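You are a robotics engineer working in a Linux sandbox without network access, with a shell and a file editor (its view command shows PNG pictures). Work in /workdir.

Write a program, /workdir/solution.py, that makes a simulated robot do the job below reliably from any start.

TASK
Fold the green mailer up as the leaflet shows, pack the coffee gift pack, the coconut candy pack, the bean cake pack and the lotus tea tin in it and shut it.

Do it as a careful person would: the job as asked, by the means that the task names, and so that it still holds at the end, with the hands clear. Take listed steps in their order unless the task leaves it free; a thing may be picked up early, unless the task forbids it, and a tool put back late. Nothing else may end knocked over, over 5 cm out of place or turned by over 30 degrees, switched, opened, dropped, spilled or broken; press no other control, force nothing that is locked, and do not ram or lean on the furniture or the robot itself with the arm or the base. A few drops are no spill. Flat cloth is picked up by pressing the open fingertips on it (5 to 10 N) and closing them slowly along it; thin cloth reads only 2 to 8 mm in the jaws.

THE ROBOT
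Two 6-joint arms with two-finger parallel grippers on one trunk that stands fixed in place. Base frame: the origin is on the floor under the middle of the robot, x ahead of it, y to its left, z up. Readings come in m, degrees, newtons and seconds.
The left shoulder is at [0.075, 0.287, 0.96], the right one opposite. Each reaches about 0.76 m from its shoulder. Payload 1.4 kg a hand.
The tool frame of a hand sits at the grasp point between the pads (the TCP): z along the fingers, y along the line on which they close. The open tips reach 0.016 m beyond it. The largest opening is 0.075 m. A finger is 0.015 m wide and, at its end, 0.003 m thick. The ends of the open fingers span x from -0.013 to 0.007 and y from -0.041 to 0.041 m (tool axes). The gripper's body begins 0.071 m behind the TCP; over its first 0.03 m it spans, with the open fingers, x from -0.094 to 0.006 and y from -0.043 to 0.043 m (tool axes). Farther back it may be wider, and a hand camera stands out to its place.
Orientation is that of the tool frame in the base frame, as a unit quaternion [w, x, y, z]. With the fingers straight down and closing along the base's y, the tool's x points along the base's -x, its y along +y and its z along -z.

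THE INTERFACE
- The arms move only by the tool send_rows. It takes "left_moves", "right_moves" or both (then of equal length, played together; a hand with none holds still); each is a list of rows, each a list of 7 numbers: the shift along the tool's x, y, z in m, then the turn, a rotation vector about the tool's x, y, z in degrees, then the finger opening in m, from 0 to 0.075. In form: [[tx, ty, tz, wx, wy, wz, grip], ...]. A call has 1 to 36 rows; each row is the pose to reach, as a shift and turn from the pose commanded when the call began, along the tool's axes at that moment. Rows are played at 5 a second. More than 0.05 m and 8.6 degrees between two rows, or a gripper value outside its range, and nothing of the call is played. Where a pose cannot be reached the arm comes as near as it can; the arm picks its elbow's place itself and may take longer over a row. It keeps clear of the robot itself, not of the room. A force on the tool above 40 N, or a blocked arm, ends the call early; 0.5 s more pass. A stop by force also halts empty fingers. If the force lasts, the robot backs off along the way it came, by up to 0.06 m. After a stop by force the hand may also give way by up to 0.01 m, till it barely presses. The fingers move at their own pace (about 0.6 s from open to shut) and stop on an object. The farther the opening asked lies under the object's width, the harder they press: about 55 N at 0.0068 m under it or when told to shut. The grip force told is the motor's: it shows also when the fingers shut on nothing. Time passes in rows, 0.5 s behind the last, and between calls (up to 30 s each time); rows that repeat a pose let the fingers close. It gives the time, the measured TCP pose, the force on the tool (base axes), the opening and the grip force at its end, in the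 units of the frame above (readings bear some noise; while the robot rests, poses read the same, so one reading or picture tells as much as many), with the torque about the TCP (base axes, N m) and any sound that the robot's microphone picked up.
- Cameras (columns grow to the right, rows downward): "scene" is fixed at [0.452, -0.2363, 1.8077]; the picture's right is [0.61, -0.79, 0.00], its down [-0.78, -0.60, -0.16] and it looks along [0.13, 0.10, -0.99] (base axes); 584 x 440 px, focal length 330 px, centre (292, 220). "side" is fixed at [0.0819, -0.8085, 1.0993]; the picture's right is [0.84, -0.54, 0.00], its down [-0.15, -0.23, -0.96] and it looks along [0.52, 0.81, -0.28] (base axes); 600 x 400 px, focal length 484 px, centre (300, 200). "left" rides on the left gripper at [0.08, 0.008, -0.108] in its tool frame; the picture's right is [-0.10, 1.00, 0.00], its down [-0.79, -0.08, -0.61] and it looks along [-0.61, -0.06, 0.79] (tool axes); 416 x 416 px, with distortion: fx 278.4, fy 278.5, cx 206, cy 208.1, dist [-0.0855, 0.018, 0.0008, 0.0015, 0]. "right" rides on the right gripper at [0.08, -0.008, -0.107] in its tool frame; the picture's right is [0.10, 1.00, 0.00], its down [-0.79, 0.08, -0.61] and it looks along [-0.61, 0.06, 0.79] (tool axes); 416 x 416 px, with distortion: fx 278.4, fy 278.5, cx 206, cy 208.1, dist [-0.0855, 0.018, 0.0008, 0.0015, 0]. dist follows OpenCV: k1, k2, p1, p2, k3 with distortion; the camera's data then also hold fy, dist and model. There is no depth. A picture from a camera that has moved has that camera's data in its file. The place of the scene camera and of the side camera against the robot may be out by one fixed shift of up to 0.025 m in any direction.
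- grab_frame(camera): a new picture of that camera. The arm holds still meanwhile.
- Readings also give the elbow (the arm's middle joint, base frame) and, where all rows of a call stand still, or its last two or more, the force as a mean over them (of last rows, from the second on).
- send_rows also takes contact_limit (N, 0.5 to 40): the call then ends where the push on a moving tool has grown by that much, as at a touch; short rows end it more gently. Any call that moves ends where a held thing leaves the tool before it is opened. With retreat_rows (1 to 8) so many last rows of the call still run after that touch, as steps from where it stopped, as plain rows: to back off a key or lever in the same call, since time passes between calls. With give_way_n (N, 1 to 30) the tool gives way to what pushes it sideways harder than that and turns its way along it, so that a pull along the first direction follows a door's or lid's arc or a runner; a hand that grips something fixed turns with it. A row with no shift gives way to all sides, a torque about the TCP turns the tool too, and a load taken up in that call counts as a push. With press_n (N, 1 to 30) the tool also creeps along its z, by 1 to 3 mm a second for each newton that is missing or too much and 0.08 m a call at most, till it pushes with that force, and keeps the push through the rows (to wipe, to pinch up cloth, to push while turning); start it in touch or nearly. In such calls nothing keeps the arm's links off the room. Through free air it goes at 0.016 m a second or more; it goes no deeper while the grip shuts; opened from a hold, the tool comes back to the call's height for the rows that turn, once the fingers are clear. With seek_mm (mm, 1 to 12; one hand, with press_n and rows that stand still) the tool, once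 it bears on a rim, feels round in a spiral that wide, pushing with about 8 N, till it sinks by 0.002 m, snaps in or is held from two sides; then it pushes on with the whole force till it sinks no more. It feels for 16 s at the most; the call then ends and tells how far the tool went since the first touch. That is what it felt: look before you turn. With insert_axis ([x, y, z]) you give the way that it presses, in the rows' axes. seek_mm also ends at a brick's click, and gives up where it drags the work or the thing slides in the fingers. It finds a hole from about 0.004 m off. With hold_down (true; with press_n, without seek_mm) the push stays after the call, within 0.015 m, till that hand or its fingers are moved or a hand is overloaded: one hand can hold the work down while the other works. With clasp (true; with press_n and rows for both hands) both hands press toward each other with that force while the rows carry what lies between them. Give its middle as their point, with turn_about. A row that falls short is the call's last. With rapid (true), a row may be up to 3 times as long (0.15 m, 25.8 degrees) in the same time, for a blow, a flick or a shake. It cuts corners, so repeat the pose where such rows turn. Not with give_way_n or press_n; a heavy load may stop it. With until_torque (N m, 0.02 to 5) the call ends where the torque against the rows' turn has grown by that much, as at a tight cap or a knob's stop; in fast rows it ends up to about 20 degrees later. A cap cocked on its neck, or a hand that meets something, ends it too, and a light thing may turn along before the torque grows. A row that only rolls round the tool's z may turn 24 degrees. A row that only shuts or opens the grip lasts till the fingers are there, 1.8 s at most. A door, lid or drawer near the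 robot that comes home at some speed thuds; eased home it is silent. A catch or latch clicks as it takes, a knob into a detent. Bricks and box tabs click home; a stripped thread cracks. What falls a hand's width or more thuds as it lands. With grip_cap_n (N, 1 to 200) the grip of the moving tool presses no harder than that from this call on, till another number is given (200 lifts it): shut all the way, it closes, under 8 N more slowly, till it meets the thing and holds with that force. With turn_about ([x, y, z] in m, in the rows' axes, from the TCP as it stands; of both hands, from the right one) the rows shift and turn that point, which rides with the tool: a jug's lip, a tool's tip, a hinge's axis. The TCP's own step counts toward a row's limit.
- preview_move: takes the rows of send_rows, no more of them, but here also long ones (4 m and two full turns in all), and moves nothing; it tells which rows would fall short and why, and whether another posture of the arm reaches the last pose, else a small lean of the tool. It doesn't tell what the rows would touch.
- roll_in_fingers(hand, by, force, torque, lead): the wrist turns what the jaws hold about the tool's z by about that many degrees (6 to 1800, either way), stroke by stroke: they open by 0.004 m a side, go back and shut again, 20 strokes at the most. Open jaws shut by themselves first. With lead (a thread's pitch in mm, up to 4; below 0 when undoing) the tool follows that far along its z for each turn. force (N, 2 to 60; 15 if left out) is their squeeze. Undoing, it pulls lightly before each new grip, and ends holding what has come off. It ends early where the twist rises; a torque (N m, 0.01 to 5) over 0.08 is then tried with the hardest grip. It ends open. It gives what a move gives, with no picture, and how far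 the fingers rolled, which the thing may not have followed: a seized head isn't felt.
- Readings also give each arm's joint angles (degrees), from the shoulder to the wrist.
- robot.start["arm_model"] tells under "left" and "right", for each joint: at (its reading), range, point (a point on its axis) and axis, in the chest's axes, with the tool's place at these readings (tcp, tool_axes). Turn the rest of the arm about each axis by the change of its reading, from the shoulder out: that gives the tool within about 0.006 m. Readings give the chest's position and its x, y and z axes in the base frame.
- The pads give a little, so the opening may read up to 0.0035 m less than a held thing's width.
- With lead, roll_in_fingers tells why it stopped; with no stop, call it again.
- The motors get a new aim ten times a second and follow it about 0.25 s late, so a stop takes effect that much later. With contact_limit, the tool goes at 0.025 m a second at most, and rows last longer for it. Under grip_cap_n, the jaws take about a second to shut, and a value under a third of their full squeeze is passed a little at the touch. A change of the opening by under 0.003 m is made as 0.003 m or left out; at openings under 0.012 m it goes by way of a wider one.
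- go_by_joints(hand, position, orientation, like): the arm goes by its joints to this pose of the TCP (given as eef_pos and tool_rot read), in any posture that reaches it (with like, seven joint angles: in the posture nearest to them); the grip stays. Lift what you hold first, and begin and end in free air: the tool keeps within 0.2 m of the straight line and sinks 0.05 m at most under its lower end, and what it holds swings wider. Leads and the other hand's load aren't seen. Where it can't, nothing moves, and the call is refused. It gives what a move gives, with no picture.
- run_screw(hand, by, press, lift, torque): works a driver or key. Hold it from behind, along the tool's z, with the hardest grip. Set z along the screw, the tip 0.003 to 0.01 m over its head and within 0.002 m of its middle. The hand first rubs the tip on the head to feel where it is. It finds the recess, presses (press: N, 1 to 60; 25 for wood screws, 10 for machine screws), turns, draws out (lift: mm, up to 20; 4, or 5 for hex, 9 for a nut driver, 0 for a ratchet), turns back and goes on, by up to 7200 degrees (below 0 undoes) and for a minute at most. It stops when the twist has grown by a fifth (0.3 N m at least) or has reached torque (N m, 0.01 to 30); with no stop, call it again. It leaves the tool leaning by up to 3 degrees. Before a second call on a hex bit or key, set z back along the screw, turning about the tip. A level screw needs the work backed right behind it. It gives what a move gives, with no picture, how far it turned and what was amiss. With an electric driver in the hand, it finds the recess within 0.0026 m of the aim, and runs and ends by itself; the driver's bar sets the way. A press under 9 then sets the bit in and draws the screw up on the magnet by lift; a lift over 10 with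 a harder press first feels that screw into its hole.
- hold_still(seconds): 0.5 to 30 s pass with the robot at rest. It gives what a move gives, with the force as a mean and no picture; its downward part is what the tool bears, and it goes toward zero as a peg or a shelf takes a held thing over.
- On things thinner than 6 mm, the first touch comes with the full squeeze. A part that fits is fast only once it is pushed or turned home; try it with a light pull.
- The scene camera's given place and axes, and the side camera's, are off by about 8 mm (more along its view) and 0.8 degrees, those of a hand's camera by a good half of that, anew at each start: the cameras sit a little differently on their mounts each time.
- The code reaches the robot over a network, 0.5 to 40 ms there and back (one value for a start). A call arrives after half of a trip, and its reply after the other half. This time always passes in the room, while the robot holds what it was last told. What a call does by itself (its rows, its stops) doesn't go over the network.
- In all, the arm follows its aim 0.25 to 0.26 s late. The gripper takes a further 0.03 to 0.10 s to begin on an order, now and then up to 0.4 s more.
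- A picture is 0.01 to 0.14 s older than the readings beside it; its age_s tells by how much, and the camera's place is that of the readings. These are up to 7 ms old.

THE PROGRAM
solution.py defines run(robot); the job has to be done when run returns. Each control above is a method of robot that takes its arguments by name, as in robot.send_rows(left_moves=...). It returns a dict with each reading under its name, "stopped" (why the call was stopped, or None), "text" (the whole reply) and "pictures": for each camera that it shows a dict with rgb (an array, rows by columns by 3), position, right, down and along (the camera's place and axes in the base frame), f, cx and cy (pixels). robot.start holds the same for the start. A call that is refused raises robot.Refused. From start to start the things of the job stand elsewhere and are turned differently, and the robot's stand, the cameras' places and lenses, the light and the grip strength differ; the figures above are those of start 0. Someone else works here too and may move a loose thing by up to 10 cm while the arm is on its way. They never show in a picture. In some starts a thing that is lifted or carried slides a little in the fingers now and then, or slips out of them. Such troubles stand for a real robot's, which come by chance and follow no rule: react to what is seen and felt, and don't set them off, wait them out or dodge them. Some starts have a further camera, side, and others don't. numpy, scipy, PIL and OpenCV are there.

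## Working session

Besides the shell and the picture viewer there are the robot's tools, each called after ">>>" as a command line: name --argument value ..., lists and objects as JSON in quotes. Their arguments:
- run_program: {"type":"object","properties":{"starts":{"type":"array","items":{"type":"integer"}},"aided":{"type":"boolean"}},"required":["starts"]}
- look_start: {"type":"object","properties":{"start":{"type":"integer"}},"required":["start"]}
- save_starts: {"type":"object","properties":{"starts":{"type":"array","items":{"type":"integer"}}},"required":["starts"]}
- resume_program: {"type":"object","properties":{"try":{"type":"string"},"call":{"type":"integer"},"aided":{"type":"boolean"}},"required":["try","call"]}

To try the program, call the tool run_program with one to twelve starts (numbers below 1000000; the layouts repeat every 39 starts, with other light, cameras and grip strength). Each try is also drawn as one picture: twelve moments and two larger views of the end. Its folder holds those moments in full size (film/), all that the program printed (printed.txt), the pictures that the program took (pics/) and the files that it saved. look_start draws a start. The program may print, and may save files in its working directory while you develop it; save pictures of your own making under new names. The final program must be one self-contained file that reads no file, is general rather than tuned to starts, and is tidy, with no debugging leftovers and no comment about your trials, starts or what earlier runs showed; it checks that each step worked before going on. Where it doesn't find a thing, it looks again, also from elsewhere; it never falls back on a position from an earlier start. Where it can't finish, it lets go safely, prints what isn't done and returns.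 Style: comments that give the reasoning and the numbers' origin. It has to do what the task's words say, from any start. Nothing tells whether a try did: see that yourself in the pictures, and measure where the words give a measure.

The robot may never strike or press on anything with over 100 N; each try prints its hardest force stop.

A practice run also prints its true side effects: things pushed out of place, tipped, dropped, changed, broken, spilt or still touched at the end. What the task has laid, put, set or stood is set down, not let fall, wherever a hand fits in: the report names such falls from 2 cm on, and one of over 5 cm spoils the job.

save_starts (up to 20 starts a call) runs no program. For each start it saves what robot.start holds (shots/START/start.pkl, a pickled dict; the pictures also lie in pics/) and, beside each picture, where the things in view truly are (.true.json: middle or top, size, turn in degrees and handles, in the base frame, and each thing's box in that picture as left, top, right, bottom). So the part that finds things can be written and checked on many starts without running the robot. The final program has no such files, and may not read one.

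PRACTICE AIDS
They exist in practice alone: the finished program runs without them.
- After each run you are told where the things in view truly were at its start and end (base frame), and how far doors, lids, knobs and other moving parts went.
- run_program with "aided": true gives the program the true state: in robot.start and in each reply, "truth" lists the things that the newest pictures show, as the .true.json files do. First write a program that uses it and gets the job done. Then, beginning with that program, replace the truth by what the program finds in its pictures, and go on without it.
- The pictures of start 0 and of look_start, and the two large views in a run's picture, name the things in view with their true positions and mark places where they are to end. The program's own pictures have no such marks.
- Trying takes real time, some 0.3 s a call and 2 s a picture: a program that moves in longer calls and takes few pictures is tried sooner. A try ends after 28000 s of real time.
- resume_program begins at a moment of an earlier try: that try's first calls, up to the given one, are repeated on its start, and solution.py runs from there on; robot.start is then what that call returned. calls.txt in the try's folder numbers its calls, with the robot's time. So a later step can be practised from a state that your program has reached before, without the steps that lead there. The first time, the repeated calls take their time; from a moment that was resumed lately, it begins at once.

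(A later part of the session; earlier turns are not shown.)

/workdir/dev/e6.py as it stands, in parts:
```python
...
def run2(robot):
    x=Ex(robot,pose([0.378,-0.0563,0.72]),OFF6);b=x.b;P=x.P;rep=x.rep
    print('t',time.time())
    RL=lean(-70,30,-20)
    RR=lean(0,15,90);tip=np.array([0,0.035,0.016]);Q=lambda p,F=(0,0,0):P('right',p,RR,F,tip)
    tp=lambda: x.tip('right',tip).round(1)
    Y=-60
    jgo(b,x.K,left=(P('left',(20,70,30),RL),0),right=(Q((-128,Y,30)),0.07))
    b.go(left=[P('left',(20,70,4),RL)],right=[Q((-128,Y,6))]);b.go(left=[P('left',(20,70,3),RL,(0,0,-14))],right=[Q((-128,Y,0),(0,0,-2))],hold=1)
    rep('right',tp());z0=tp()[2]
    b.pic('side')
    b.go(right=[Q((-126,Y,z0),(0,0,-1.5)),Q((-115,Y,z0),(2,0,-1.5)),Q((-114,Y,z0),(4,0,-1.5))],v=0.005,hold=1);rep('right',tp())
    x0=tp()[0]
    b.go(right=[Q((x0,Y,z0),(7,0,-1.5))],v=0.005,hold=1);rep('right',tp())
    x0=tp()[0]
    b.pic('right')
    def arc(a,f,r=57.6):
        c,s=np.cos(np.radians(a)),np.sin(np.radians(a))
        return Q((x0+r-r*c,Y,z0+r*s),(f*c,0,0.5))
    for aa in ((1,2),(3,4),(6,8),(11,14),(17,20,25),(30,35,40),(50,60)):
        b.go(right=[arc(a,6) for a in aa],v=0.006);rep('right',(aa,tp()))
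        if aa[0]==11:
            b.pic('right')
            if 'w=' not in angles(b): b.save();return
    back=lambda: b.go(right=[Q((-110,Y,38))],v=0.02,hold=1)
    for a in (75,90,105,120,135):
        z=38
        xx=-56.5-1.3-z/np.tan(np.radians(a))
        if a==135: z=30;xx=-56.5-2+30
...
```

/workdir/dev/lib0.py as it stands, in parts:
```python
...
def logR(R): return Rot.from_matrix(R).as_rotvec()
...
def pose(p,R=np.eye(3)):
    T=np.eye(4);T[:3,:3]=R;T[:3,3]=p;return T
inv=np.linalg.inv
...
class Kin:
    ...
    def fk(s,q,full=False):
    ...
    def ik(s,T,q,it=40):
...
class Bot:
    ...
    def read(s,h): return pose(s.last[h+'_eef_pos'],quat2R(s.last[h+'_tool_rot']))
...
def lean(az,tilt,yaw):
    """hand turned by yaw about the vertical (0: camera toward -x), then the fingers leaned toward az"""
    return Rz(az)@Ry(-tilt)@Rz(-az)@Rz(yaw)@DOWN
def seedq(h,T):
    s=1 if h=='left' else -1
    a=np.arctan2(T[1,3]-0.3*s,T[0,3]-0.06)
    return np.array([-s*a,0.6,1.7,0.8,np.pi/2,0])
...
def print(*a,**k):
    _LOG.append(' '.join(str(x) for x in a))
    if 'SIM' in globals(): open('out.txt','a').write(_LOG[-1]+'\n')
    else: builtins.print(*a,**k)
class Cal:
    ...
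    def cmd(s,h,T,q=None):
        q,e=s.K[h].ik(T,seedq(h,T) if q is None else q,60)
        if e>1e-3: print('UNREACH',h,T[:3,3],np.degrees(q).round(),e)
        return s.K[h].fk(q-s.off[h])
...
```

>>> run_program --starts '[6,45]' --aided true

```text
start 6: the program ran to its end; ended at 15 s after 12 calls; force stops 0; side effects: gift box is still touched; picture: runs/013_start6/film.png
truly, at the start (base frame, m): green mailer middle [0.378, -0.056, 0.721], turned -90.0 degrees; coffee gift pack middle [0.311, 0.261, 0.731], turned -79.0 degrees; green mailer inside top [0.382, -0.056, 0.723], turned -90.0 degrees; coconut candy pack middle [0.326, -0.363, 0.729], turned -97.0 degrees; bean cake pack middle [0.433, 0.291, 0.729], turned -81.0 degrees; lotus tea tin middle [0.473, -0.378, 0.73], turned 17.0 degrees; green mailer right outer wall middle [0.378, -0.189, 0.721], turned to -0.0 degrees (shut 90.0, open 0.0); green mailer left front ear middle [0.293, 0.068, 0.721], turned to -0.0 degrees (shut 90.0, open 0.0); green mailer right wall top middle [0.378, -0.221, 0.721], turned to 0.0 degrees (shut 90.0, open 0.0); green mailer left outer wall middle [0.378, 0.076, 0.721], turned to -0.0 degrees (shut 90.0, open 0.0); green mailer right front ear middle [0.294, -0.181, 0.721], turned to -0.0 degrees (shut 90.0, open 0.0); green mailer left wall top middle [0.378, 0.109, 0.721], turned to 0.0 degrees (shut 90.0, open 0.0); green mailer right inner wall middle [0.378, -0.253, 0.721], turned to 0.0 degrees (shut 90.0, open 0.0); green mailer left inner wall middle [0.377, 0.14, 0.721], turned to 0.0 degrees (shut 90.0, open 0.0); green mailer right back ear middle [0.462, -0.181, 0.721], turned to 0.0 degrees (shut 90.0, open 0.0);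 green mailer front wall middle [0.293, -0.056, 0.721], turned to 0.0 degrees (shut 90.0, open 0.0)
truly, at the end (base frame, m): green mailer middle [0.39, -0.057, 0.721], turned -84.0 degrees; coffee gift pack middle [0.311, 0.261, 0.731], turned -79.0 degrees; green mailer inside top [0.394, -0.057, 0.723], turned -84.0 degrees; coconut candy pack middle [0.326, -0.363, 0.729], turned -97.0 degrees; bean cake pack middle [0.433, 0.291, 0.729], turned -81.0 degrees; lotus tea tin middle [0.473, -0.378, 0.73], turned 17.0 degrees; green mailer left outer wall middle [0.375, 0.074, 0.721], turned to 0.0 degrees (shut 90.0, open 0.0); green mailer front wall middle [0.305, -0.067, 0.721], turned to 0.0 degrees (shut 90.0, open 0.0); green mailer left back ear middle [0.46, 0.076, 0.722], turned to 0.0 degrees (shut 90.0, open 0.0); green mailer left wall top middle [0.372, 0.107, 0.722], turned to -0.0 degrees (shut 90.0, open 0.0); green mailer right front ear middle [0.319, -0.191, 0.722], turned to 0.0 degrees (shut 90.0, open 0.0); green mailer back wall middle [0.475, -0.048, 0.721], turned to 0.0 degrees (shut 90.0, open 0.0); green mailer right outer wall middle [0.404, -0.189, 0.722], turned to 0.1 degrees (shut 90.0, open 0.0); green mailer left front ear middle [0.293, 0.058, 0.722], turned to 0.0 degrees (shut 90.0, open 0.0); green mailer left inner wall middle [0.369, 0.138, 0.722], turned to -0.0 degrees (shut 90.0, open 0.0); green mailer right wall top middle [0.407, -0.221, 0.722], turned to -0.0 degrees (shut 90.0, open 0.0)
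truly, parts that move: green mailer right outer wall turns from 90 (shut) to 0 (open) degrees: -0 at the start, -0 to 0.1 on the way, 0.1 at the end; green mailer left front ear turns from 90 (shut) to 0 (open) degrees: -0 at the start, -0 to -0 on the way, 0 at the end; green mailer right wall top turns from 90 (shut) to 0 (open) degrees: 0 at the start, 0 to 0 on the way, -0 at the end; green mailer left outer wall turns from 90 (shut) to 0 (open) degrees: -0 at the start, -0 to -0 on the way, 0 at the end; green mailer right front ear turns from 90 (shut) to 0 (open) degrees: -0 at the start, -0 to -0 on the way, 0 at the end; green mailer left wall top turns from 90 (shut) to 0 (open) degrees: 0 at the start, 0 to 0 on the way, -0 at the end; green mailer right inner wall turns from 90 (shut) to 0 (open) degrees: 0 at the start, 0 to 0 on the way, 0 at the end; green mailer left inner wall turns from 90 (shut) to 0 (open) degrees: 0 at the start, 0 to 0 on the way, -0 at the end

start 45: the program ran to its end; ended at 15 s after 12 calls; force stops 0; side effects: gift box is still touched; picture: runs/013_start45/film.png
truly, at the start (base frame, m): green mailer middle [0.378, -0.056, 0.721], turned -90.0 degrees; coffee gift pack middle [0.311, 0.261, 0.731], turned -79.0 degrees; green mailer inside top [0.382, -0.056, 0.723], turned -90.0 degrees; coconut candy pack middle [0.326, -0.363, 0.729], turned -97.0 degrees; bean cake pack middle [0.433, 0.291, 0.729], turned -81.0 degrees; lotus tea tin middle [0.473, -0.378, 0.73], turned 17.0 degrees; green mailer right outer wall middle [0.378, -0.189, 0.721], turned to -0.0 degrees (shut 90.0, open 0.0); green mailer right wall top middle [0.378, -0.221, 0.721], turned to 0.0 degrees (shut 90.0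, open 0.0); green mailer right front ear middle [0.294, -0.181, 0.721], turned to -0.0 degrees (shut 90.0, open 0.0); green mailer right inner wall middle [0.378, -0.253, 0.721], turned to 0.0 degrees (shut 90.0, open 0.0); green mailer right back ear middle [0.462, -0.181, 0.721], turned to 0.0 degrees (shut 90.0, open 0.0); green mailer front wall middle [0.293, -0.056, 0.721], turned to 0.0 degrees (shut 90.0, open 0.0); green mailer left front ear middle [0.293, 0.068, 0.721], turned to -0.0 degrees (shut 90.0, open 0.0); green mailer back wall middle [0.463, -0.056, 0.721], turned to -0.0 degrees (shut 90.0, open 0.0); green mailer left outer wall middle [0.378, 0.076, 0.721], turned to -0.0 degrees (shut 90.0, open 0.0); green mailer left wall top middle [0.378, 0.109, 0.721], turned to 0.0 degrees (shut 90.0, open 0.0)
truly, at the end (base frame, m): green mailer middle [0.392, -0.057, 0.721], turned -83.0 degrees; coffee gift pack middle [0.311, 0.261, 0.731], turned -79.0 degrees; green mailer inside top [0.396, -0.056, 0.723], turned -83.0 degrees; coconut candy pack middle [0.326, -0.363, 0.729], turned -97.0 degrees; bean cake pack middle [0.433, 0.291, 0.729], turned -81.0 degrees; lotus tea tin middle [0.473, -0.378, 0.73], turned 17.0 degrees; green mailer left outer wall middle [0.375, 0.074, 0.722], turned to 0.0 degrees (shut 90.0, open 0.0); green mailer front wall middle [0.307, -0.068, 0.721], turned to 0.0 degrees (shut 90.0, open 0.0); green mailer left back ear middle [0.459, 0.078, 0.722], turned to 0.1 degrees (shut 90.0, open 0.0); green mailer left wall top middle [0.37, 0.107, 0.722], turned to -0.0 degrees (shut 90.0, open 0.0); green mailer right front ear middle [0.325, -0.192, 0.722], turned to 0.0 degrees (shut 90.0, open 0.0); green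 mailer back wall middle [0.477, -0.046, 0.722], turned to 0.0 degrees (shut 90.0, open 0.0); green mailer right outer wall middle [0.409, -0.188, 0.722], turned to 0.1 degrees (shut 90.0, open 0.0); green mailer left front ear middle [0.292, 0.056, 0.722], turned to 0.0 degrees (shut 90.0, open 0.0); green mailer left inner wall middle [0.366, 0.138, 0.722], turned to -0.0 degrees (shut 90.0, open 0.0); green mailer right wall top middle [0.413, -0.22, 0.722], turned to -0.0 degrees (shut 90.0, open 0.0)
truly, parts that move: green mailer right outer wall turns from 90 (shut) to 0 (open) degrees: -0 at the start, -0 to 0.1 on the way, 0.1 at the end; green mailer right wall top turns from 90 (shut) to 0 (open) degrees: 0 at the start, 0 to 0 on the way, -0 at the end; green mailer right front ear turns from 90 (shut) to 0 (open) degrees: -0 at the start, -0 to -0 on the way, 0 at the end; green mailer right inner wall turns from 90 (shut) to 0 (open) degrees: 0 at the start, 0 to 0 on the way, 0 at the end; green mailer right back ear turns from 90 (shut) to 0 (open) degrees: 0 at the start, 0 to 0 on the way, 0 at the end; green mailer front wall turns from 90 (shut) to 0 (open) degrees: 0 at the start, 0 to 0.2 on the way, 0 at the end; green mailer left front ear turns from 90 (shut) to 0 (open) degrees: -0 at the start, -0 to -0 on the way, 0 at the end; green mailer back wall turns from 90 (shut) to 0 (open) degrees: -0 at the start, -0 to -0 on the way, 0 at the end
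```

```bash
cd /workdir; for d in $(ls -d runs/* | tail -2); do echo $d; cat $d/out.txt; done
```

```text
runs/013_start45
t 1798289139.145142
[-127.3  -59.8    3.6] r 6/6 tip [-93.5 -59.9  12.7] F [0.1, 0.2, 3.7] box [0.378, -0.056, 0.721] -90.0 t0
[-111.3  -62.4    4.6] r 9/12 tip [-77.6 -62.4  14.1] F [-3.4, -1.0, 0.3] box [0.38, -0.056, 0.721] -89.0 t0
[-91.9 -57.1   7.6] r 10/15 tip [-58.8 -57.3  19. ] F [-3.6, -1.1, 1.1] box [0.392, -0.057, 0.721] -83.0 t0
((1, 2), array([-51.6, -43. ,  17.8])) r 12/18 tip [-19.5 -43.8  31.7] F [-0.1, 0.1, -0.5] box [0.392, -0.057, 0.721] -83.0 t0
((3, 4), array([-52.5, -43.5,  17.9])) r 13/20 tip [-20.4 -44.2  31.8] F [-0.4, -0.4, -1.0] box [0.392, -0.057, 0.721] -83.0 t0
((6, 8), array([-52.9, -45. ,  21.5])) r 14/21 tip [-20.8 -45.7  35.2] F [0.3, 1.0, -1.1] box [0.392, -0.057, 0.721] -83.0 t0
((11, 14), array([-52. , -45.4,  27.2])) r 15/23 tip [-19.8 -46.   40.9] F [-0.4, 0.2, -0.7] box [0.392, -0.057, 0.721] -83.0 t0
runs/013_start6
t 1798289143.456608
[-128.6  -59.8    3.5] r 6/6 tip [-94.8 -59.9  12.5] F [-1.5, -1.0, 4.2] box [0.378, -0.056, 0.721] -90.0 t0
[-112.2  -60.5    4.7] r 9/12 tip [-78.5 -60.4  14. ] F [-2.6, 0.4, 2.3] box [0.379, -0.057, 0.721] -89.0 t0
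[-95.9 -58.7   7.4] r 11/16 tip [-62.7 -58.7  18.5] F [-3.1, -0.6, 2.8] box [0.39, -0.057, 0.721] -84.0 t0
((1, 2), array([-60.9, -45.3,  15.8])) r 12/19 tip [-28.5 -46.   29.2] F [1.0, -0.1, -1.3] box [0.39, -0.057, 0.721] -84.0 t0
((3, 4), array([-60. , -45.9,  16.3])) r 13/21 tip [-27.7 -46.6  29.9] F [-0.1, -0.2, 0.1] box [0.39, -0.057, 0.721] -84.0 t0
((6, 8), array([-56.9, -44.5,  20.3])) r 14/22 tip [-24.7 -45.1  34.1] F [1.4, 0.0, -1.5] box [0.39, -0.057, 0.721] -84.0 t0
((11, 14), array([-57.2, -45.9,  25.8])) r 15/23 tip [-25.  -46.5  39.5] F [0.1, 1.2, -0.9] box [0.39, -0.057, 0.721] -84.0 t0
```

```bash
cd /workdir
python3 - <<'E'
s=open('dev/e6.py').read()
s=s.replace("RL=lean(-70,30,-20)","RL=lean(-90,35,-90)").replace("RR=lean(0,15,90)","RR=lean(30,18,90)").replace("Y=-60","Y=-30").replace("(20,70,","(40,-25,")
s=s.replace("(7,0,-1.5)","(5,0,-1.5)").replace("arc(a,6)","arc(a,4)")
open('dev/e6.py','w').write(s)
E
cat dev/lib0.py dev/e6.py > solution.py
```

```text
(no output)
```

>>> run_program --starts '[6]' --aided true

```text
start 6: the program ran to its end; ended at 2 s after 1 calls; force stops 0; side effects: none; picture: runs/014_start6/film.png
truly, at the start (base frame, m): green mailer middle [0.378, -0.056, 0.721], turned -90.0 degrees; coffee gift pack middle [0.311, 0.261, 0.731], turned -79.0 degrees; green mailer inside top [0.382, -0.056, 0.723], turned -90.0 degrees; coconut candy pack middle [0.326, -0.363, 0.729], turned -97.0 degrees; bean cake pack middle [0.433, 0.291, 0.729], turned -81.0 degrees; lotus tea tin middle [0.473, -0.378, 0.73], turned 17.0 degrees; green mailer right outer wall middle [0.378, -0.189, 0.721], turned to -0.0 degrees (shut 90.0, open 0.0); green mailer left front ear middle [0.293, 0.068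, 0.721], turned to -0.0 degrees (shut 90.0, open 0.0); green mailer right wall top middle [0.378, -0.221, 0.721], turned to 0.0 degrees (shut 90.0, open 0.0); green mailer left outer wall middle [0.378, 0.076, 0.721], turned to -0.0 degrees (shut 90.0, open 0.0); green mailer right front ear middle [0.294, -0.181, 0.721], turned to -0.0 degrees (shut 90.0, open 0.0); green mailer left wall top middle [0.378, 0.109, 0.721], turned to 0.0 degrees (shut 90.0, open 0.0); green mailer right inner wall middle [0.378, -0.253, 0.721], turned to 0.0 degrees (shut 90.0, open 0.0); green mailer left inner wall middle [0.377, 0.14, 0.721], turned to 0.0 degrees (shut 90.0, open 0.0); green mailer right back ear middle [0.462, -0.181, 0.721], turned to 0.0 degrees (shut 90.0, open 0.0); green mailer front wall middle [0.293, -0.056, 0.721], turned to 0.0 degrees (shut 90.0, open 0.0)
truly, at the end (base frame, m): green mailer middle [0.378, -0.056, 0.721], turned -90.0 degrees; coffee gift pack middle [0.311, 0.261, 0.731], turned -79.0 degrees; green mailer inside top [0.382, -0.056, 0.723], turned -90.0 degrees; coconut candy pack middle [0.326, -0.363, 0.729], turned -97.0 degrees; bean cake pack middle [0.433, 0.291, 0.729], turned -81.0 degrees; lotus tea tin middle [0.473, -0.378, 0.73], turned 17.0 degrees; green mailer back wall middle [0.463, -0.056, 0.721], turned to -0.0 degrees (shut 90.0, open 0.0); green mailer right front ear middle [0.294, -0.181, 0.721], turned to -0.0 degrees (shut 90.0, open 0.0); green mailer left outer wall middle [0.378, 0.076, 0.721], turned to -0.0 degrees (shut 90.0, open 0.0); green mailer right outer wall middle [0.378, -0.189, 0.721], turned to -0.0 degrees (shut 90.0, open 0.0); green mailer front wall middle [0.293, -0.056, 0.721],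 turned to 0.0 degrees (shut 90.0, open 0.0); green mailer left back ear middle [0.462, 0.069, 0.721], turned to 0.0 degrees (shut 90.0, open 0.0); green mailer right wall top middle [0.378, -0.221, 0.721], turned to 0.0 degrees (shut 90.0, open 0.0); green mailer left wall top middle [0.378, 0.109, 0.721], turned to 0.0 degrees (shut 90.0, open 0.0); green mailer left front ear middle [0.293, 0.068, 0.721], turned to -0.0 degrees (shut 90.0, open 0.0); green mailer right inner wall middle [0.378, -0.253, 0.721], turned to 0.0 degrees (shut 90.0, open 0.0)
truly, parts that move: green mailer right outer wall turns from 90 (shut) to 0 (open) degrees: -0 at the start, -0 to -0 on the way, -0 at the end; green mailer left front ear turns from 90 (shut) to 0 (open) degrees: -0 at the start, -0 to -0 on the way, -0 at the end; green mailer right wall top turns from 90 (shut) to 0 (open) degrees: 0 at the start, 0 to 0 on the way, 0 at the end; green mailer left outer wall turns from 90 (shut) to 0 (open) degrees: -0 at the start, -0 to -0 on the way, -0 at the end; green mailer right front ear turns from 90 (shut) to 0 (open) degrees: -0 at the start, -0 to -0 on the way, -0 at the end; green mailer left wall top turns from 90 (shut) to 0 (open) degrees: 0 at the start, 0 to 0 on the way, 0 at the end; green mailer right inner wall turns from 90 (shut) to 0 (open) degrees: 0 at the start, 0 to 0 on the way, 0 at the end; green mailer left inner wall turns from 90 (shut) to 0 (open) degrees: 0 at the start, 0 to 0 on the way, 0 at the end
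```

```bash
cd /workdir; for d in $(ls -d runs/* | tail -1); do echo $d; cat $d/out.txt; done
```

```text
runs/014_start6
t 1798289262.5201843
clock: 2.4
left_eef_pos: [0.3963, -0.0254, 0.8138]
left_tool_rot: [0.114, 0.508, 0.837, -0.169]
left_contact_force: [-0.6, 0.4, 0.5]
left_moment: [-0.01, -0.01, -0.02]
left_finger_gap: 0.0
left_gripper_force: 41.3
left_joint angles: [39.9, 44.6, 0.0, 81.3, 37.6, 72.9, -20.2]
left_elbow: [0.218, 0.1683, 1.148]
left hand out of reach, approached as far as the arm can: row 9 (row 9: the arm would meet the other arm; short by 0.015 m and 6.0 degrees)
right_eef_pos: [0.3301, -0.1256, 0.8439]
right_tool_rot: [0.078, -0.347, 0.935, 0.002]
right_contact_force: [0.4, 0.0, -0.7]
right_moment: [0.02, -0.02, 0.01]
right_finger_gap: 0.0699
right_gripper_force: 0.0
right_joint angles: [34.7, 19.2, 0.0, 113.4, 38.7, 92.0, -6.1]
right_elbow: [0.148, -0.239, 1.209]
right hand out of reach, approached as far as the arm can: row 9 (row 9: the arm would meet the other arm; short by 0.008 m and 4.0 degrees)
left joints allow a turn about the tool's z of: [0.0, -140.0]
right joints allow a turn about the tool's z of: [130.0, 0.0]
chest position: [0.0, 0.0001, 0.9601]
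chest axes: [[1.0, 0.0, 0.0], [0.0, 1.0, 0.0], [0.0, 0.0, 1.0]]
```

```bash
cd /workdir; cat > dev/e7.py <<'E'
SIM=1
import re
def spheres(K,q):
    T,J,P=K.fk(q,True)
    loc=np.array([[0,0,0,12],[-20,0,-30,30],[-44,0,-70,55],[-44,0,-120,35],[-44,0,-166,45],[88,0,-122,20],[40,0,-125,12]])*1e-3
    S=[np.c_[loc[:,:3]@T[:3,:3].T+T[:3,3],loc[:,3]]]
    S.append([[*P[4],0.035],[*P[3],0.04]]+[[*(P[3]+(P[2]-P[3])*t),0.035] for t in(.25,.5,.75,1)])
    return np.vstack(S)
def dist(K,ql,qr):
    A=spheres(K['left'],ql);B=spheres(K['right'],qr)
    return (np.linalg.norm(A[:,None,:3]-B[None,:,:3],axis=2)-A[:,None,3]-B[None,:,3]).min()
def run2(robot):
    b=Bot(robot);K={h:Kin(robot.start['arm_model'][h]) for h in('left','right')}
    rng=np.random.default_rng(int(abs(robot.start['left_eef_pos'][0])*1e6)+int(time.time()*1e3)%1000)
    out=[];t0=time.time();H=('left','right');sg={'left':1,'right':-1}
    while time.time()-t0<330:
        c=np.array([rng.uniform(.32,.48),rng.uniform(-.1,.1),0.78]);T={};Q={}
        for h in H:
            for _ in range(50):
                R=lean(-sg[h]*rng.uniform(-20,170),rng.uniform(0,55),rng.uniform(0,360))
                T[h]=pose(c+[rng.normal()*.05,sg[h]*0.01,rng.normal()*.025],R)
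                q,e=K[h].ik(T[h],seedq(h,T[h]),30)
                if e<1e-4 and (q>K[h].rng[:,0]+.15).all() and (q<K[h].rng[:,1]-.15).all(): break
            Q[h]=q
        path=[];q=dict(Q);ok=True
        for s in np.arange(-0.03,0.16,0.002):
            TT={h:pose([0,sg[h]*s,0])@T[h] for h in H}
            for h in H:
                q[h],e=K[h].ik(TT[h],q[h],10); ok&=e<1e-3
            d=dist(K,q['left'],q['right'])
            if d>-0.025: path.append((TT,dict(q),d))
            if d>0.075 or not ok: break
        if not ok or len(path)<8 or path[0][2]>-0.01: continue
        path=[path[i] for i in np.unique(np.linspace(0,len(path)-1,min(27,len(path))).round().astype(int))][::-1]
        g=rng.choice([0,0.07],2);a={}
        for h,gg in zip(H,g):
            q0=b.q(h);q1=path[0][1][h];qm=(q0+q1)/2;qm[0]=min(q0[0],q1[0])-0.35
            W=[K[h].fk(q0+(qm-q0)*t) for t in(.25,.5,.75,1)]+[K[h].fk(qm+(q1-qm)*t) for t in(.25,.5,.75)]+[p[0][h] for p in path]
            I=inv(b.cmd[h]);a[h+'_moves']=[[float(x) for x in np.r_[(I@w)[:3,3],np.degrees(logR((I@w)[:3,:3])),gg]] for w in W]
        try: r=robot.preview_move(**a)
        except robot.Refused as e: print(e);continue
        out.append((path,g,r['text']))
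        if len(out)<4: print(time.time()-t0,r['text'])
    pickle.dump((robot.start['arm_model'],out),open('col.pkl','wb'));print(len(out))
E
cat dev/lib0.py dev/e7.py > solution.py
```

```text
(no output)
```

>>> run_program --starts '[6,1,2,3]' --aided true

```text
start 6: the program ran to its end; ended at 76 s after 519 calls; force stops 0; side effects: none; picture: runs/015_start6/film.png
truly, at the start (base frame, m): green mailer middle [0.378, -0.056, 0.721], turned -90.0 degrees; coffee gift pack middle [0.311, 0.261, 0.731], turned -79.0 degrees; green mailer inside top [0.382, -0.056, 0.723], turned -90.0 degrees; coconut candy pack middle [0.326, -0.363, 0.729], turned -97.0 degrees; bean cake pack middle [0.433, 0.291, 0.729], turned -81.0 degrees; lotus tea tin middle [0.473, -0.378, 0.73], turned 17.0 degrees; green mailer right outer wall middle [0.378, -0.189, 0.721], turned to -0.0 degrees (shut 90.0, open 0.0); green mailer left front ear middle [0.293, 0.068, 0.721], turned to -0.0 degrees (shut 90.0, open 0.0); green mailer right wall top middle [0.378, -0.221, 0.721], turned to 0.0 degrees (shut 90.0, open 0.0); green mailer left outer wall middle [0.378, 0.076, 0.721], turned to -0.0 degrees (shut 90.0, open 0.0); green mailer right front ear middle [0.294, -0.181, 0.721], turned to -0.0 degrees (shut 90.0, open 0.0); green mailer left wall top middle [0.378, 0.109, 0.721], turned to 0.0 degrees (shut 90.0, open 0.0); green mailer right inner wall middle [0.378, -0.253, 0.721], turned to 0.0 degrees (shut 90.0, open 0.0); green mailer left inner wall middle [0.377, 0.14, 0.721], turned to 0.0 degrees (shut 90.0, open 0.0); green mailer right back ear middle [0.462, -0.181, 0.721], turned to 0.0 degrees (shut 90.0, open 0.0); green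 mailer front wall middle [0.293, -0.056, 0.721], turned to 0.0 degrees (shut 90.0, open 0.0)
truly, at the end (base frame, m): green mailer middle [0.378, -0.056, 0.721], turned -90.0 degrees; coffee gift pack middle [0.311, 0.261, 0.731], turned -79.0 degrees; green mailer inside top [0.382, -0.056, 0.723], turned -90.0 degrees; coconut candy pack middle [0.326, -0.363, 0.729], turned -97.0 degrees; bean cake pack middle [0.433, 0.291, 0.729], turned -81.0 degrees; lotus tea tin middle [0.473, -0.378, 0.73], turned 17.0 degrees; green mailer right outer wall middle [0.378, -0.189, 0.721], turned to -0.0 degrees (shut 90.0, open 0.0); green mailer left front ear middle [0.293, 0.068, 0.721], turned to -0.0 degrees (shut 90.0, open 0.0); green mailer right wall top middle [0.378, -0.221, 0.721], turned to 0.0 degrees (shut 90.0, open 0.0); green mailer left outer wall middle [0.378, 0.076, 0.721], turned to -0.0 degrees (shut 90.0, open 0.0); green mailer right front ear middle [0.294, -0.181, 0.721], turned to -0.0 degrees (shut 90.0, open 0.0); green mailer left wall top middle [0.378, 0.109, 0.721], turned to 0.0 degrees (shut 90.0, open 0.0); green mailer right inner wall middle [0.378, -0.253, 0.721], turned to 0.0 degrees (shut 90.0, open 0.0); green mailer left inner wall middle [0.377, 0.14, 0.721], turned to 0.0 degrees (shut 90.0, open 0.0); green mailer right back ear middle [0.462, -0.181, 0.721], turned to 0.0 degrees (shut 90.0, open 0.0); green mailer front wall middle [0.293, -0.056, 0.721], turned to 0.0 degrees (shut 90.0, open 0.0)
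truly, parts that move: green mailer right outer wall turns from 90 (shut) to 0 (open) degrees: -0 at the start, -0 to -0 on the way, -0 at the end; green mailer left front ear turns from 90 (shut) to 0 (open) degrees: -0 at the start, -0 to -0 on the way, -0 at the end; green mailer right wall top turns from 90 (shut) to 0 (open) degrees: 0 at the start, 0 to 0 on the way, 0 at the end; green mailer left outer wall turns from 90 (shut) to 0 (open) degrees: -0 at the start, -0 to -0 on the way, -0 at the end; green mailer right front ear turns from 90 (shut) to 0 (open) degrees: -0 at the start, -0 to -0 on the way, -0 at the end; green mailer left wall top turns from 90 (shut) to 0 (open) degrees: 0 at the start, 0 to 0 on the way, 0 at the end; green mailer right inner wall turns from 90 (shut) to 0 (open) degrees: 0 at the start, 0 to 0 on the way, 0 at the end; green mailer left inner wall turns from 90 (shut) to 0 (open) degrees: 0 at the start, 0 to 0 on the way, 0 at the end

start 1: the program ran to its end; ended at 58 s after 543 calls; force stops 0; side effects: none; picture: runs/015_start1/film.png
truly, at the start (base frame, m): green mailer middle [0.431, -0.09, 0.721], turned -93.0 degrees; coffee gift pack middle [0.371, 0.289, 0.731], turned -93.0 degrees; green mailer inside top [0.435, -0.09, 0.723], turned -93.0 degrees; coconut candy pack middle [0.366, -0.375, 0.729], turned -93.0 degrees; bean cake pack middle [0.48, 0.282, 0.729], turned -80.0 degrees; lotus tea tin middle [0.476, -0.377, 0.73], turned 9.0 degrees; green mailer left front ear middle [0.352, 0.038, 0.721], turned to -0.0 degrees (shut 90.0, open 0.0); green mailer left inner wall middle [0.44, 0.106, 0.721], turned to 0.0 degrees (shut 90.0, open 0.0); green mailer left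 wall top middle [0.438, 0.075, 0.721], turned to 0.0 degrees (shut 90.0, open 0.0); green mailer left outer wall middle [0.437, 0.042, 0.721], turned to -0.0 degrees (shut 90.0, open 0.0); green mailer right front ear middle [0.341, -0.211, 0.721], turned to -0.0 degrees (shut 90.0, open 0.0); green mailer front wall middle [0.345, -0.086, 0.721], turned to 0.0 degrees (shut 90.0, open 0.0); green mailer right outer wall middle [0.424, -0.223, 0.721], turned to -0.0 degrees (shut 90.0, open 0.0); green mailer left back ear middle [0.52, 0.031, 0.721], turned to 0.0 degrees (shut 90.0, open 0.0); green mailer right wall top middle [0.423, -0.255, 0.721], turned to 0.0 degrees (shut 90.0, open 0.0); green mailer right inner wall middle [0.422, -0.287, 0.721], turned to 0.0 degrees (shut 90.0, open 0.0)
truly, at the end (base frame, m): green mailer middle [0.431, -0.09, 0.721], turned -93.0 degrees; coffee gift pack middle [0.371, 0.289, 0.731], turned -93.0 degrees; green mailer inside top [0.435, -0.09, 0.723], turned -93.0 degrees; coconut candy pack middle [0.366, -0.375, 0.729], turned -93.0 degrees; bean cake pack middle [0.48, 0.282, 0.729], turned -80.0 degrees; lotus tea tin middle [0.476, -0.377, 0.73], turned 9.0 degrees; green mailer left front ear middle [0.352, 0.038, 0.721], turned to -0.0 degrees (shut 90.0, open 0.0); green mailer left inner wall middle [0.44, 0.106, 0.721], turned to 0.0 degrees (shut 90.0, open 0.0); green mailer left wall top middle [0.438, 0.075, 0.721], turned to 0.0 degrees (shut 90.0, open 0.0); green mailer left outer wall middle [0.437, 0.042, 0.721], turned to -0.0 degrees (shut 90.0, open 0.0); green mailer right front ear middle [0.341, -0.211, 0.721], turned to -0.0 degrees (shut 90.0, open 0.0); green mailer front wall middle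 [0.345, -0.086, 0.721], turned to 0.0 degrees (shut 90.0, open 0.0); green mailer right outer wall middle [0.424, -0.223, 0.721], turned to -0.0 degrees (shut 90.0, open 0.0); green mailer left back ear middle [0.52, 0.031, 0.721], turned to 0.0 degrees (shut 90.0, open 0.0); green mailer right wall top middle [0.423, -0.255, 0.721], turned to 0.0 degrees (shut 90.0, open 0.0); green mailer right inner wall middle [0.422, -0.287, 0.721], turned to 0.0 degrees (shut 90.0, open 0.0)
truly, parts that move: green mailer left front ear turns from 90 (shut) to 0 (open) degrees: -0 at the start, -0 to -0 on the way, -0 at the end; green mailer left inner wall turns from 90 (shut) to 0 (open) degrees: 0 at the start, 0 to 0 on the way, 0 at the end; green mailer left wall top turns from 90 (shut) to 0 (open) degrees: 0 at the start, 0 to 0 on the way, 0 at the end; green mailer left outer wall turns from 90 (shut) to 0 (open) degrees: -0 at the start, -0 to -0 on the way, -0 at the end; green mailer right front ear turns from 90 (shut) to 0 (open) degrees: -0 at the start, -0 to -0 on the way, -0 at the end; green mailer front wall turns from 90 (shut) to 0 (open) degrees: 0 at the start, 0 to 0 on the way, 0 at the end; green mailer right outer wall turns from 90 (shut) to 0 (open) degrees: -0 at the start, -0 to -0 on the way, -0 at the end; green mailer left back ear turns from 90 (shut) to 0 (open) degrees: 0 at the start, 0 to 0 on the way, 0 at the end

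start 2: the program ran to its end; ended at 70 s after 535 calls; force stops 0; side effects: none; picture: runs/015_start2/film.png
truly, at the start (base frame, m): green mailer middle [0.332, 0.023, 0.721], turned -111.0 degrees; coffee gift pack middle [0.334, 0.364, 0.731], turned -62.0 degrees; green mailer inside top [0.336, 0.022, 0.723], turned -111.0 degrees; coconut candy pack middle [0.34, -0.325, 0.729], turned -93.0 degrees; bean cake pack middle [0.458, 0.366, 0.729], turned -106.0 degrees; lotus tea tin middle [0.472, -0.328, 0.73], turned 32.0 degrees; green mailer right outer wall middle [0.285, -0.1, 0.721], turned to -0.0 degrees (shut 90.0, open 0.0); green mailer right back ear middle [0.366, -0.123, 0.721], turned to 0.0 degrees (shut 90.0, open 0.0); green mailer right wall top middle [0.273, -0.131, 0.721], turned to 0.0 degrees (shut 90.0, open 0.0); green mailer right inner wall middle [0.262, -0.16, 0.721], turned to 0.0 degrees (shut 90.0, open 0.0); green mailer right front ear middle [0.209, -0.063, 0.721], turned to -0.0 degrees (shut 90.0, open 0.0); green mailer back wall middle [0.412, -0.007, 0.721], turned to -0.0 degrees (shut 90.0, open 0.0); green mailer right lid wing middle [0.451, -0.143, 0.721], turned to 0.0 degrees (shut 90.0, open 0.0); green mailer front wall middle [0.252, 0.054, 0.721], turned to 0.0 degrees (shut 90.0, open 0.0); green mailer lid middle [0.49, -0.037, 0.721], turned to -0.0 degrees (shut 90.0, open 0.0); green mailer left front ear middle [0.298, 0.17, 0.721], turned to -0.0 degrees (shut 90.0, open 0.0)
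truly, at the end (base frame, m): green mailer middle [0.332, 0.023, 0.721], turned -111.0 degrees; coffee gift pack middle [0.334, 0.364, 0.731], turned -62.0 degrees; green mailer inside top [0.336, 0.022, 0.723], turned -111.0 degrees; coconut candy pack middle [0.34, -0.325, 0.729], turned -93.0 degrees; bean cake pack middle [0.458, 0.366, 0.729], turned -106.0 degrees; lotus tea tin middle [0.472, -0.328, 0.73], turned 32.0 degrees; green mailer right outer wall middle [0.285, -0.1, 0.721], turned to -0.0 degrees (shut 90.0, open 0.0); green mailer right back ear middle [0.366, -0.123, 0.721], turned to 0.0 degrees (shut 90.0, open 0.0); green mailer right wall top middle [0.273, -0.131, 0.721], turned to 0.0 degrees (shut 90.0, open 0.0); green mailer right inner wall middle [0.262, -0.16, 0.721], turned to 0.0 degrees (shut 90.0, open 0.0); green mailer right front ear middle [0.209, -0.063, 0.721], turned to -0.0 degrees (shut 90.0, open 0.0); green mailer back wall middle [0.412, -0.007, 0.721], turned to -0.0 degrees (shut 90.0, open 0.0); green mailer right lid wing middle [0.451, -0.143, 0.721], turned to 0.0 degrees (shut 90.0, open 0.0); green mailer front wall middle [0.252, 0.054, 0.721], turned to 0.0 degrees (shut 90.0, open 0.0); green mailer lid middle [0.49, -0.037, 0.721], turned to -0.0 degrees (shut 90.0, open 0.0); green mailer left front ear middle [0.298, 0.17, 0.721], turned to -0.0 degrees (shut 90.0, open 0.0)
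truly, parts that move: green mailer right outer wall turns from 90 (shut) to 0 (open) degrees: -0 at the start, -0 to -0 on the way, -0 at the end; green mailer right back ear turns from 90 (shut) to 0 (open) degrees: 0 at the start, 0 to 0 on the way, 0 at the end; green mailer right wall top turns from 90 (shut) to 0 (open) degrees: 0 at the start, 0 to 0 on the way, 0 at the end; green mailer right inner wall turns from 90 (shut) to 0 (open) degrees: 0 at the start, 0 to 0 on the way, 0 at the end; green mailer right front ear turns from 90 (shut) to 0 (open) degrees: -0 at the start, -0 to -0 on the way, -0 at the end; green mailer back wall turns from 90 (shut) to 0 (open) degrees: -0 at the start, -0 to -0 on the way, -0 at the end; green mailer right lid wing turns from 90 (shut) to 0 (open) degrees: 0 at the start, 0 to 0 on the way, 0 at the end; green mailer front wall turns from 90 (shut) to 0 (open) degrees: 0 at the start, 0 to 0 on the way, 0 at the end

start 3: the program ran to its end; ended at 64 s after 526 calls; force stops 0; side effects: none; picture: runs/015_start3/film.png
truly, at the start (base frame, m): green mailer middle [0.4, -0.066, 0.721], turned -57.0 degrees; coffee gift pack middle [0.357, 0.245, 0.731], turned -86.0 degrees; green mailer inside top [0.404, -0.063, 0.723], turned -57.0 degrees; coconut candy pack middle [0.361, -0.402, 0.729], turned -97.0 degrees; bean cake pack middle [0.475, 0.266, 0.729], turned -64.0 degrees; lotus tea tin middle [0.506, -0.427, 0.73], turned 2.0 degrees; green mailer right front ear middle [0.398, -0.216, 0.721], turned to -0.0 degrees (shut 90.0, open 0.0); green mailer front wall middle [0.329, -0.112, 0.721], turned to 0.0 degrees (shut 90.0, open 0.0); green mailer left inner wall middle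 [0.293, 0.099, 0.721], turned to 0.0 degrees (shut 90.0, open 0.0); green mailer left wall top middle [0.31, 0.072, 0.721], turned to 0.0 degrees (shut 90.0, open 0.0); green mailer right outer wall middle [0.473, -0.176, 0.721], turned to -0.0 degrees (shut 90.0, open 0.0); green mailer left outer wall middle [0.328, 0.045, 0.721], turned to -0.0 degrees (shut 90.0, open 0.0); green mailer left front ear middle [0.262, -0.007, 0.721], turned to -0.0 degrees (shut 90.0, open 0.0); green mailer right wall top middle [0.491, -0.204, 0.721], turned to 0.0 degrees (shut 90.0, open 0.0); green mailer right inner wall middle [0.508, -0.23, 0.721], turned to 0.0 degrees (shut 90.0, open 0.0); green mailer left back ear middle [0.403, 0.085, 0.721], turned to 0.0 degrees (shut 90.0, open 0.0)
truly, at the end (base frame, m): green mailer middle [0.4, -0.066, 0.721], turned -57.0 degrees; coffee gift pack middle [0.357, 0.245, 0.731], turned -86.0 degrees; green mailer inside top [0.404, -0.063, 0.723], turned -57.0 degrees; coconut candy pack middle [0.361, -0.402, 0.729], turned -97.0 degrees; bean cake pack middle [0.475, 0.266, 0.729], turned -64.0 degrees; lotus tea tin middle [0.506, -0.427, 0.73], turned 2.0 degrees; green mailer right front ear middle [0.398, -0.216, 0.721], turned to -0.0 degrees (shut 90.0, open 0.0); green mailer front wall middle [0.329, -0.112, 0.721], turned to 0.0 degrees (shut 90.0, open 0.0); green mailer left inner wall middle [0.293, 0.099, 0.721], turned to 0.0 degrees (shut 90.0, open 0.0); green mailer left wall top middle [0.31, 0.072, 0.721], turned to 0.0 degrees (shut 90.0, open 0.0); green mailer right outer wall middle [0.473, -0.176, 0.721], turned to -0.0 degrees (shut 90.0, open 0.0); green mailer left outer wall middle [0.328, 0.045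, 0.721], turned to -0.0 degrees (shut 90.0, open 0.0); green mailer left front ear middle [0.262, -0.007, 0.721], turned to -0.0 degrees (shut 90.0, open 0.0); green mailer right wall top middle [0.491, -0.204, 0.721], turned to 0.0 degrees (shut 90.0, open 0.0); green mailer right inner wall middle [0.508, -0.23, 0.721], turned to 0.0 degrees (shut 90.0, open 0.0); green mailer left back ear middle [0.403, 0.085, 0.721], turned to 0.0 degrees (shut 90.0, open 0.0)
truly, parts that move: green mailer right front ear turns from 90 (shut) to 0 (open) degrees: -0 at the start, -0 to -0 on the way, -0 at the end; green mailer front wall turns from 90 (shut) to 0 (open) degrees: 0 at the start, 0 to 0 on the way, 0 at the end; green mailer left inner wall turns from 90 (shut) to 0 (open) degrees: 0 at the start, 0 to 0 on the way, 0 at the end; green mailer left wall top turns from 90 (shut) to 0 (open) degrees: 0 at the start, 0 to 0 on the way, 0 at the end; green mailer right outer wall turns from 90 (shut) to 0 (open) degrees: -0 at the start, -0 to -0 on the way, -0 at the end; green mailer left outer wall turns from 90 (shut) to 0 (open) degrees: -0 at the start, -0 to -0 on the way, -0 at the end; green mailer left front ear turns from 90 (shut) to 0 (open) degrees: -0 at the start, -0 to -0 on the way, -0 at the end; green mailer right wall top turns from 90 (shut) to 0 (open) degrees: 0 at the start, 0 to 0 on the way, 0 at the end
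```

```bash
cd /workdir; for d in $(ls -d runs/* | tail -4); do echo $d; tail -1 $d/out.txt; done; head -c 2500 $d/out.txt
```

```text
runs/015_start1
543
runs/015_start2
535
runs/015_start3
526
runs/015_start6
519
0.6104955673217773 every row is in reach
1.228510856628418 left hand would fall short: row 34 (row 34: the arm would meet the other arm; short by 0.021 m and 0.0 degrees; no clear posture reaches the last pose from here; it does with the tool turned by [0.0, -15.0, 3.0] degrees about the base axes)
right hand would fall short: row 34 (row 34: the arm would meet the other arm; short by 0.021 m and 0.0 degrees; another posture of the arm reaches the last pose)
1.752875804901123 every row is in reach
519
```

```bash
cd /workdir; cat > dev/colfit.py <<'E'
exec(open('dev/lib0.py').read())
import glob,re,collections
D=[];C=collections.Counter()
for f in glob.glob('runs/015_*/col.pkl'):
    m,out=pickle.load(open(f,'rb'));K={h:Kin(m[h]) for h in('left','right')}
    for path,g,t in out:
        if 'every row' in t:
            C['free']+=1;D.append((K,path,g,None));continue
        mm=re.findall(r'\(row (\d+): ([^;]*);( short by ([\d.]+))?',t)
        if not mm: C[t[:100]]+=1;continue
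        k=min(int(x[0]) for x in mm);why=[x[1] for x in mm if int(x[0])==k]
        C[(why[0],k<=8)]+=1
        if 'other arm' in why[0] and k>8: D.append((K,path,g,k-8))
print(C)
d=[p[k][2] for K,p,g,k in D if k is not None];print(np.percentile(d,[0,5,25,50,75,95,99,100]))
d=[p[-1][2] for K,p,g,k in D if k is None];print(np.percentile(d,[0,5,25,50,75,95,100]))
def frames(K,q):
    T=np.eye(4);F=[]
    for i in range(6):
        R=cv2.Rodrigues(K.ax[i]*(q[i]-K.q0[i]))[0];T=T@pose(K.pt[i]-R@K.pt[i],R);F.append(T)
    T,J,P=K.fk(q,True);A=J[3:].T
    return T,P,A
S=[]
for K,p,g,k in D:
    for i,lab in ([(len(p)-1,0),(len(p)-4,0)] if k is None else [(k,1),(k-1,0)]+([(k-4,0)] if k>=4 else [])):
        S.append(([frames(K[h],p[i][1][h]) for h in('left','right')],g,lab))
pickle.dump(S,open('dev/colS.pkl','wb'));print(len(S))
E
python3 dev/colfit.py
```

```text
Counter({'free': 1884, ('the arm would meet the other arm', False): 180, ("the arm would meet the robot's body", True): 51, ("the arm would meet the robot's body", False): 8})
[-0.025  -0.0246 -0.0229 -0.0123 -0.0012  0.0214  0.0338  0.0396]
[-0.025  -0.0248 -0.0242 -0.0233 -0.0222 -0.0172 -0.0101]
4308
```

```bash
cd /workdir; cat > dev/colfit2.py <<'E'
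exec(open('dev/lib0.py').read())
from scipy.optimize import minimize
S=pickle.load(open('dev/colS.pkl','rb'))
def fr(T,P,A,s):
    # link frames: tool, wrist (J5..J6), yoke (J4..J5), forearm
    z=T[:3,2];a5=A[4]*s;a4=A[3]
    w=np.c_[a5,np.cross(z,a5),z];o5=P[5]+z*((P[4]-P[5])@z)
    yk=np.c_[a5,a4,np.cross(a5,a4)]
    f=P[3]-P[2];f/=np.linalg.norm(f)
    return [T,pose(o5,w),pose(P[3],yk),pose(P[3],np.c_[f,a4,np.cross(f,a4)])]
F=np.array([[fr(*s[0][0],1),fr(*s[0][1],-1)] for s in S]);y=np.array([s[2] for s in S]);G=np.array([s[1] for s in S])
print(y.sum(),len(y))
for h in(0,1): print([ (inv(F[0,h,2])@F[0,h,1])[:3,3],(inv(F[0,h,1])@F[0,h,0])[:3,3]])
L=[0,0,0,0,0,0,0,0,0,1,1,1,2,2,2,3,3,3,3,3]
X=np.array([[0,0,5,8],[-20,0,-30,22],[-20,0,-70,35],[-65,0,-70,35],[-44,0,-110,30],[88,0,-122,18],[60,0,-125,10],[30,0,-125,10],[0,0,-125,10],
 [0,0,0,30],[0,0,30,30],[35,0,0,25],[0,0,0,32],[45,0,-70,28],[45,0,-35,25],[-50,0,0,28],[-100,0,0,28],[-150,0,0,28],[-200,0,0,28],[-245,0,0,35]],float)
X[:,3]-=4
np.savez('dev/colF.npz',F=F,y=y,G=G)
def dd(X):
    c=np.einsum('nhkij,kj->nhki',F[:,:,L,:3,:3],X[:,:3])+1e3*F[:,:,L,:3,3]
    v=c[:,0,:,None]-c[:,1,None];n=np.linalg.norm(v,axis=-1);return n-X[:,3][:,None]-X[:,3][None],v/n[...,None]
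def loss(x,tau):
    Y=x.reshape(-1,4);d,u=dd(Y);d2=d.reshape(len(d),-1);m=d2.min(1);w=np.exp(-(d2-m[:,None])/2);sm=m-2*np.log(w.sum(1));w/=w.sum(1)[:,None]
    s=np.where(y,1,-1);z=s*sm/tau;wt=np.where(y,3,1);l=(wt*np.logaddexp(0,z)).sum();g=(wt*s/tau/(1+np.exp(-np.clip(z,-50,50))))[:,None]*w;g=g.reshape(d.shape)
    gc0=(g[...,None]*u).sum(2);gc1=-(g[...,None]*u).sum(1)
    gx=np.einsum('nkij,nki->kj',F[:,0,L,:3,:3],gc0)+np.einsum('nkij,nki->kj',F[:,1,L,:3,:3],gc1)
    gr=-g.sum((0,2))-g.sum((0,1));reg=0.002
    return l+reg*((Y-X)**2).sum(),(np.c_[gx,gr]+2*reg*(Y-X)).ravel()
x=X.ravel()
for tau in(8,4,2):
    r=minimize(loss,x,args=(tau,),jac=True,method='L-BFGS-B',options=dict(maxiter=60));x=r.x
    d=dd(x.reshape(-1,4))[0].reshape(len(y),-1);m=d.min(1);print(tau,r.fun,np.percentile(m[y==1],[50,90,99,100]),np.percentile(m[y==0],[0,1,5,10]))
print(np.c_[L,x.reshape(-1,4).round()])
import collections
print(collections.Counter(tuple(sorted(divmod(int(k),len(L)))) for k in d.argmin(1)[y==1]).most_common(20))
E
python3 dev/colfit2.py
```

```text
180 4308
[array([-0.0001,  0.0001, -0.0739]), array([-0.0403, -0.0174,  0.1664])]
[array([-0.    , -0.0001, -0.074 ]), array([-0.0077,  0.0432,  0.1663])]Traceback (most recent call last):
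  File "/workdir/dev/colfit2.py", line 31, in <module>
    r=minimize(loss,x,args=(tau,),jac=True,method='L-BFGS-B',options=dict(maxiter=60));x=r.x
    res = _minimize_lbfgsb(fun, x0, args, jac, bounds,
                           callback=callback, **options)
    sf = _prepare_scalar_function(fun, x0, jac=jac, args=args, epsilon=eps,
                                  bounds=bounds,
                                  finite_diff_rel_step=finite_diff_rel_step,
                                  workers=workers)
    sf = ScalarFunction(fun, x0, args, grad, hess,
                        finite_diff_rel_step, bounds, epsilon=epsilon,
                        workers=workers)
    self._update_fun()
    ~~~~~~~~~~~~~~~~^^
    fx = self._wrapped_fun(self.x)
    fx = self.f(np.copy(x), *self.args)
    self._compute_if_needed(x, *args)
    ~~~~~~~~~~~~~~~~~~~~~~~^^^^^^^^^^
    fg = self.fun(x, *args)
  File "/workdir/dev/colfit2.py", line 23, in loss
    Y=x.reshape(-1,4);d,u=dd(Y);d2=d.reshape(len(d),-1);m=d2.min(1);w=np.exp(-(d2-m[:,None])/2);sm=m-2*np.log(w.sum(1));w/=w.sum(1)[:,None]
                          ~~^^^
  File "/workdir/dev/colfit2.py", line 20, in dd
    c=np.einsum('nhkij,kj->nhki',F[:,:,L,:3,:3],X[:,:3])+1e3*F[:,:,L,:3,3]
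      ~~~~~~~~~~~~~~~~~~~~~~~~~~~~~~~~~~~~~~~~~~~~~~~~~~^~~~~~~~~~~~~~~~~~
ValueError: operands could not be broadcast together with shapes (4308,2,20,3) (20,4308,2,3) 
```

```bash
cd /workdir; sed -i 's/^def dd(X):/FR=F[:,:,L][...,:3,:3];FP=1e3*F[:,:,L][...,:3,3]\ndef dd(X):/; s/F\[:,:,L,:3,:3\],X\[:,:3\])+1e3\*F\[:,:,L,:3,3\]/FR,X[:,:3])+FP/; s/F\[:,0,L,:3,:3\]/FR[:,0]/; s/F\[:,1,L,:3,:3\]/FR[:,1]/' dev/colfit2.py; time python3 dev/colfit2.py
```

```text
180 4308
[array([-0.0001,  0.0001, -0.0739]), array([-0.0403, -0.0174,  0.1664])]
[array([-0.    , -0.0001, -0.074 ]), array([-0.0077,  0.0432,  0.1663])]
8 1402.6903889263594 [ 9.353  25.8173 42.133  57.1709] [-22.1481  -2.1023   4.3459   8.462 ]
4 1581.8366623572263 [ 3.6187 17.8968 30.6686 35.7591] [-26.1605  -6.0431   0.2702   3.8199]
2 2301.093047714734 [ 2.0765 15.3264 27.0673 31.99  ] [-25.6736  -7.4157  -1.3498   1.8883]
[[   0.   23.   31.  -13.    0.]
 [   0.  -60.   -2.  -34.   11.]
 [   0.  -44.    3.  -87.   15.]
 [   0. -100.  -34. -104.    6.]
 [   0.  -54.   19. -131.    7.]
 [   0.  106.  -10. -164.    9.]
 [   0.   54.   29. -131.    7.]
 [   0.   53.  -33. -135.    6.]
 [   0.    1.  -12. -127.    8.]
 [   1.  -18.   21.  -12.   10.]
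 [   1.  -36.  -18.   18.    5.]
 [   1.   54.  -18.   -2.    3.]
 [   2.    7.   -7.    5.   10.]
 [   2.  126.   15. -110.    9.]
 [   2.   80.   33.   -3.    6.]
 [   3.  -51.  -15.  -11.   14.]
 [   3.  -92.  -44.   -9.    5.]
 [   3. -150.  -54.  -20.   27.]
 [   3. -195.   -2.    6.   11.]
 [   3. -253.   -0.    6.   21.]]
[((4, 13), 11), ((9, 13), 10), ((2, 6), 9), ((5, 9), 9), ((2, 13), 8), ((2, 7), 7), ((14, 17), 7), ((3, 13), 6), ((4, 7), 6), ((5, 11), 5), ((12, 17), 4), ((3, 6), 4), ((3, 7), 4), ((13, 13), 4), ((6, 8), 4), ((12, 13), 4), ((11, 13), 4), ((3, 8), 4), ((6, 13), 4), ((13, 14), 3)]
real	0m38.729s
user	0m52.723s
sys	0m3.030s
```

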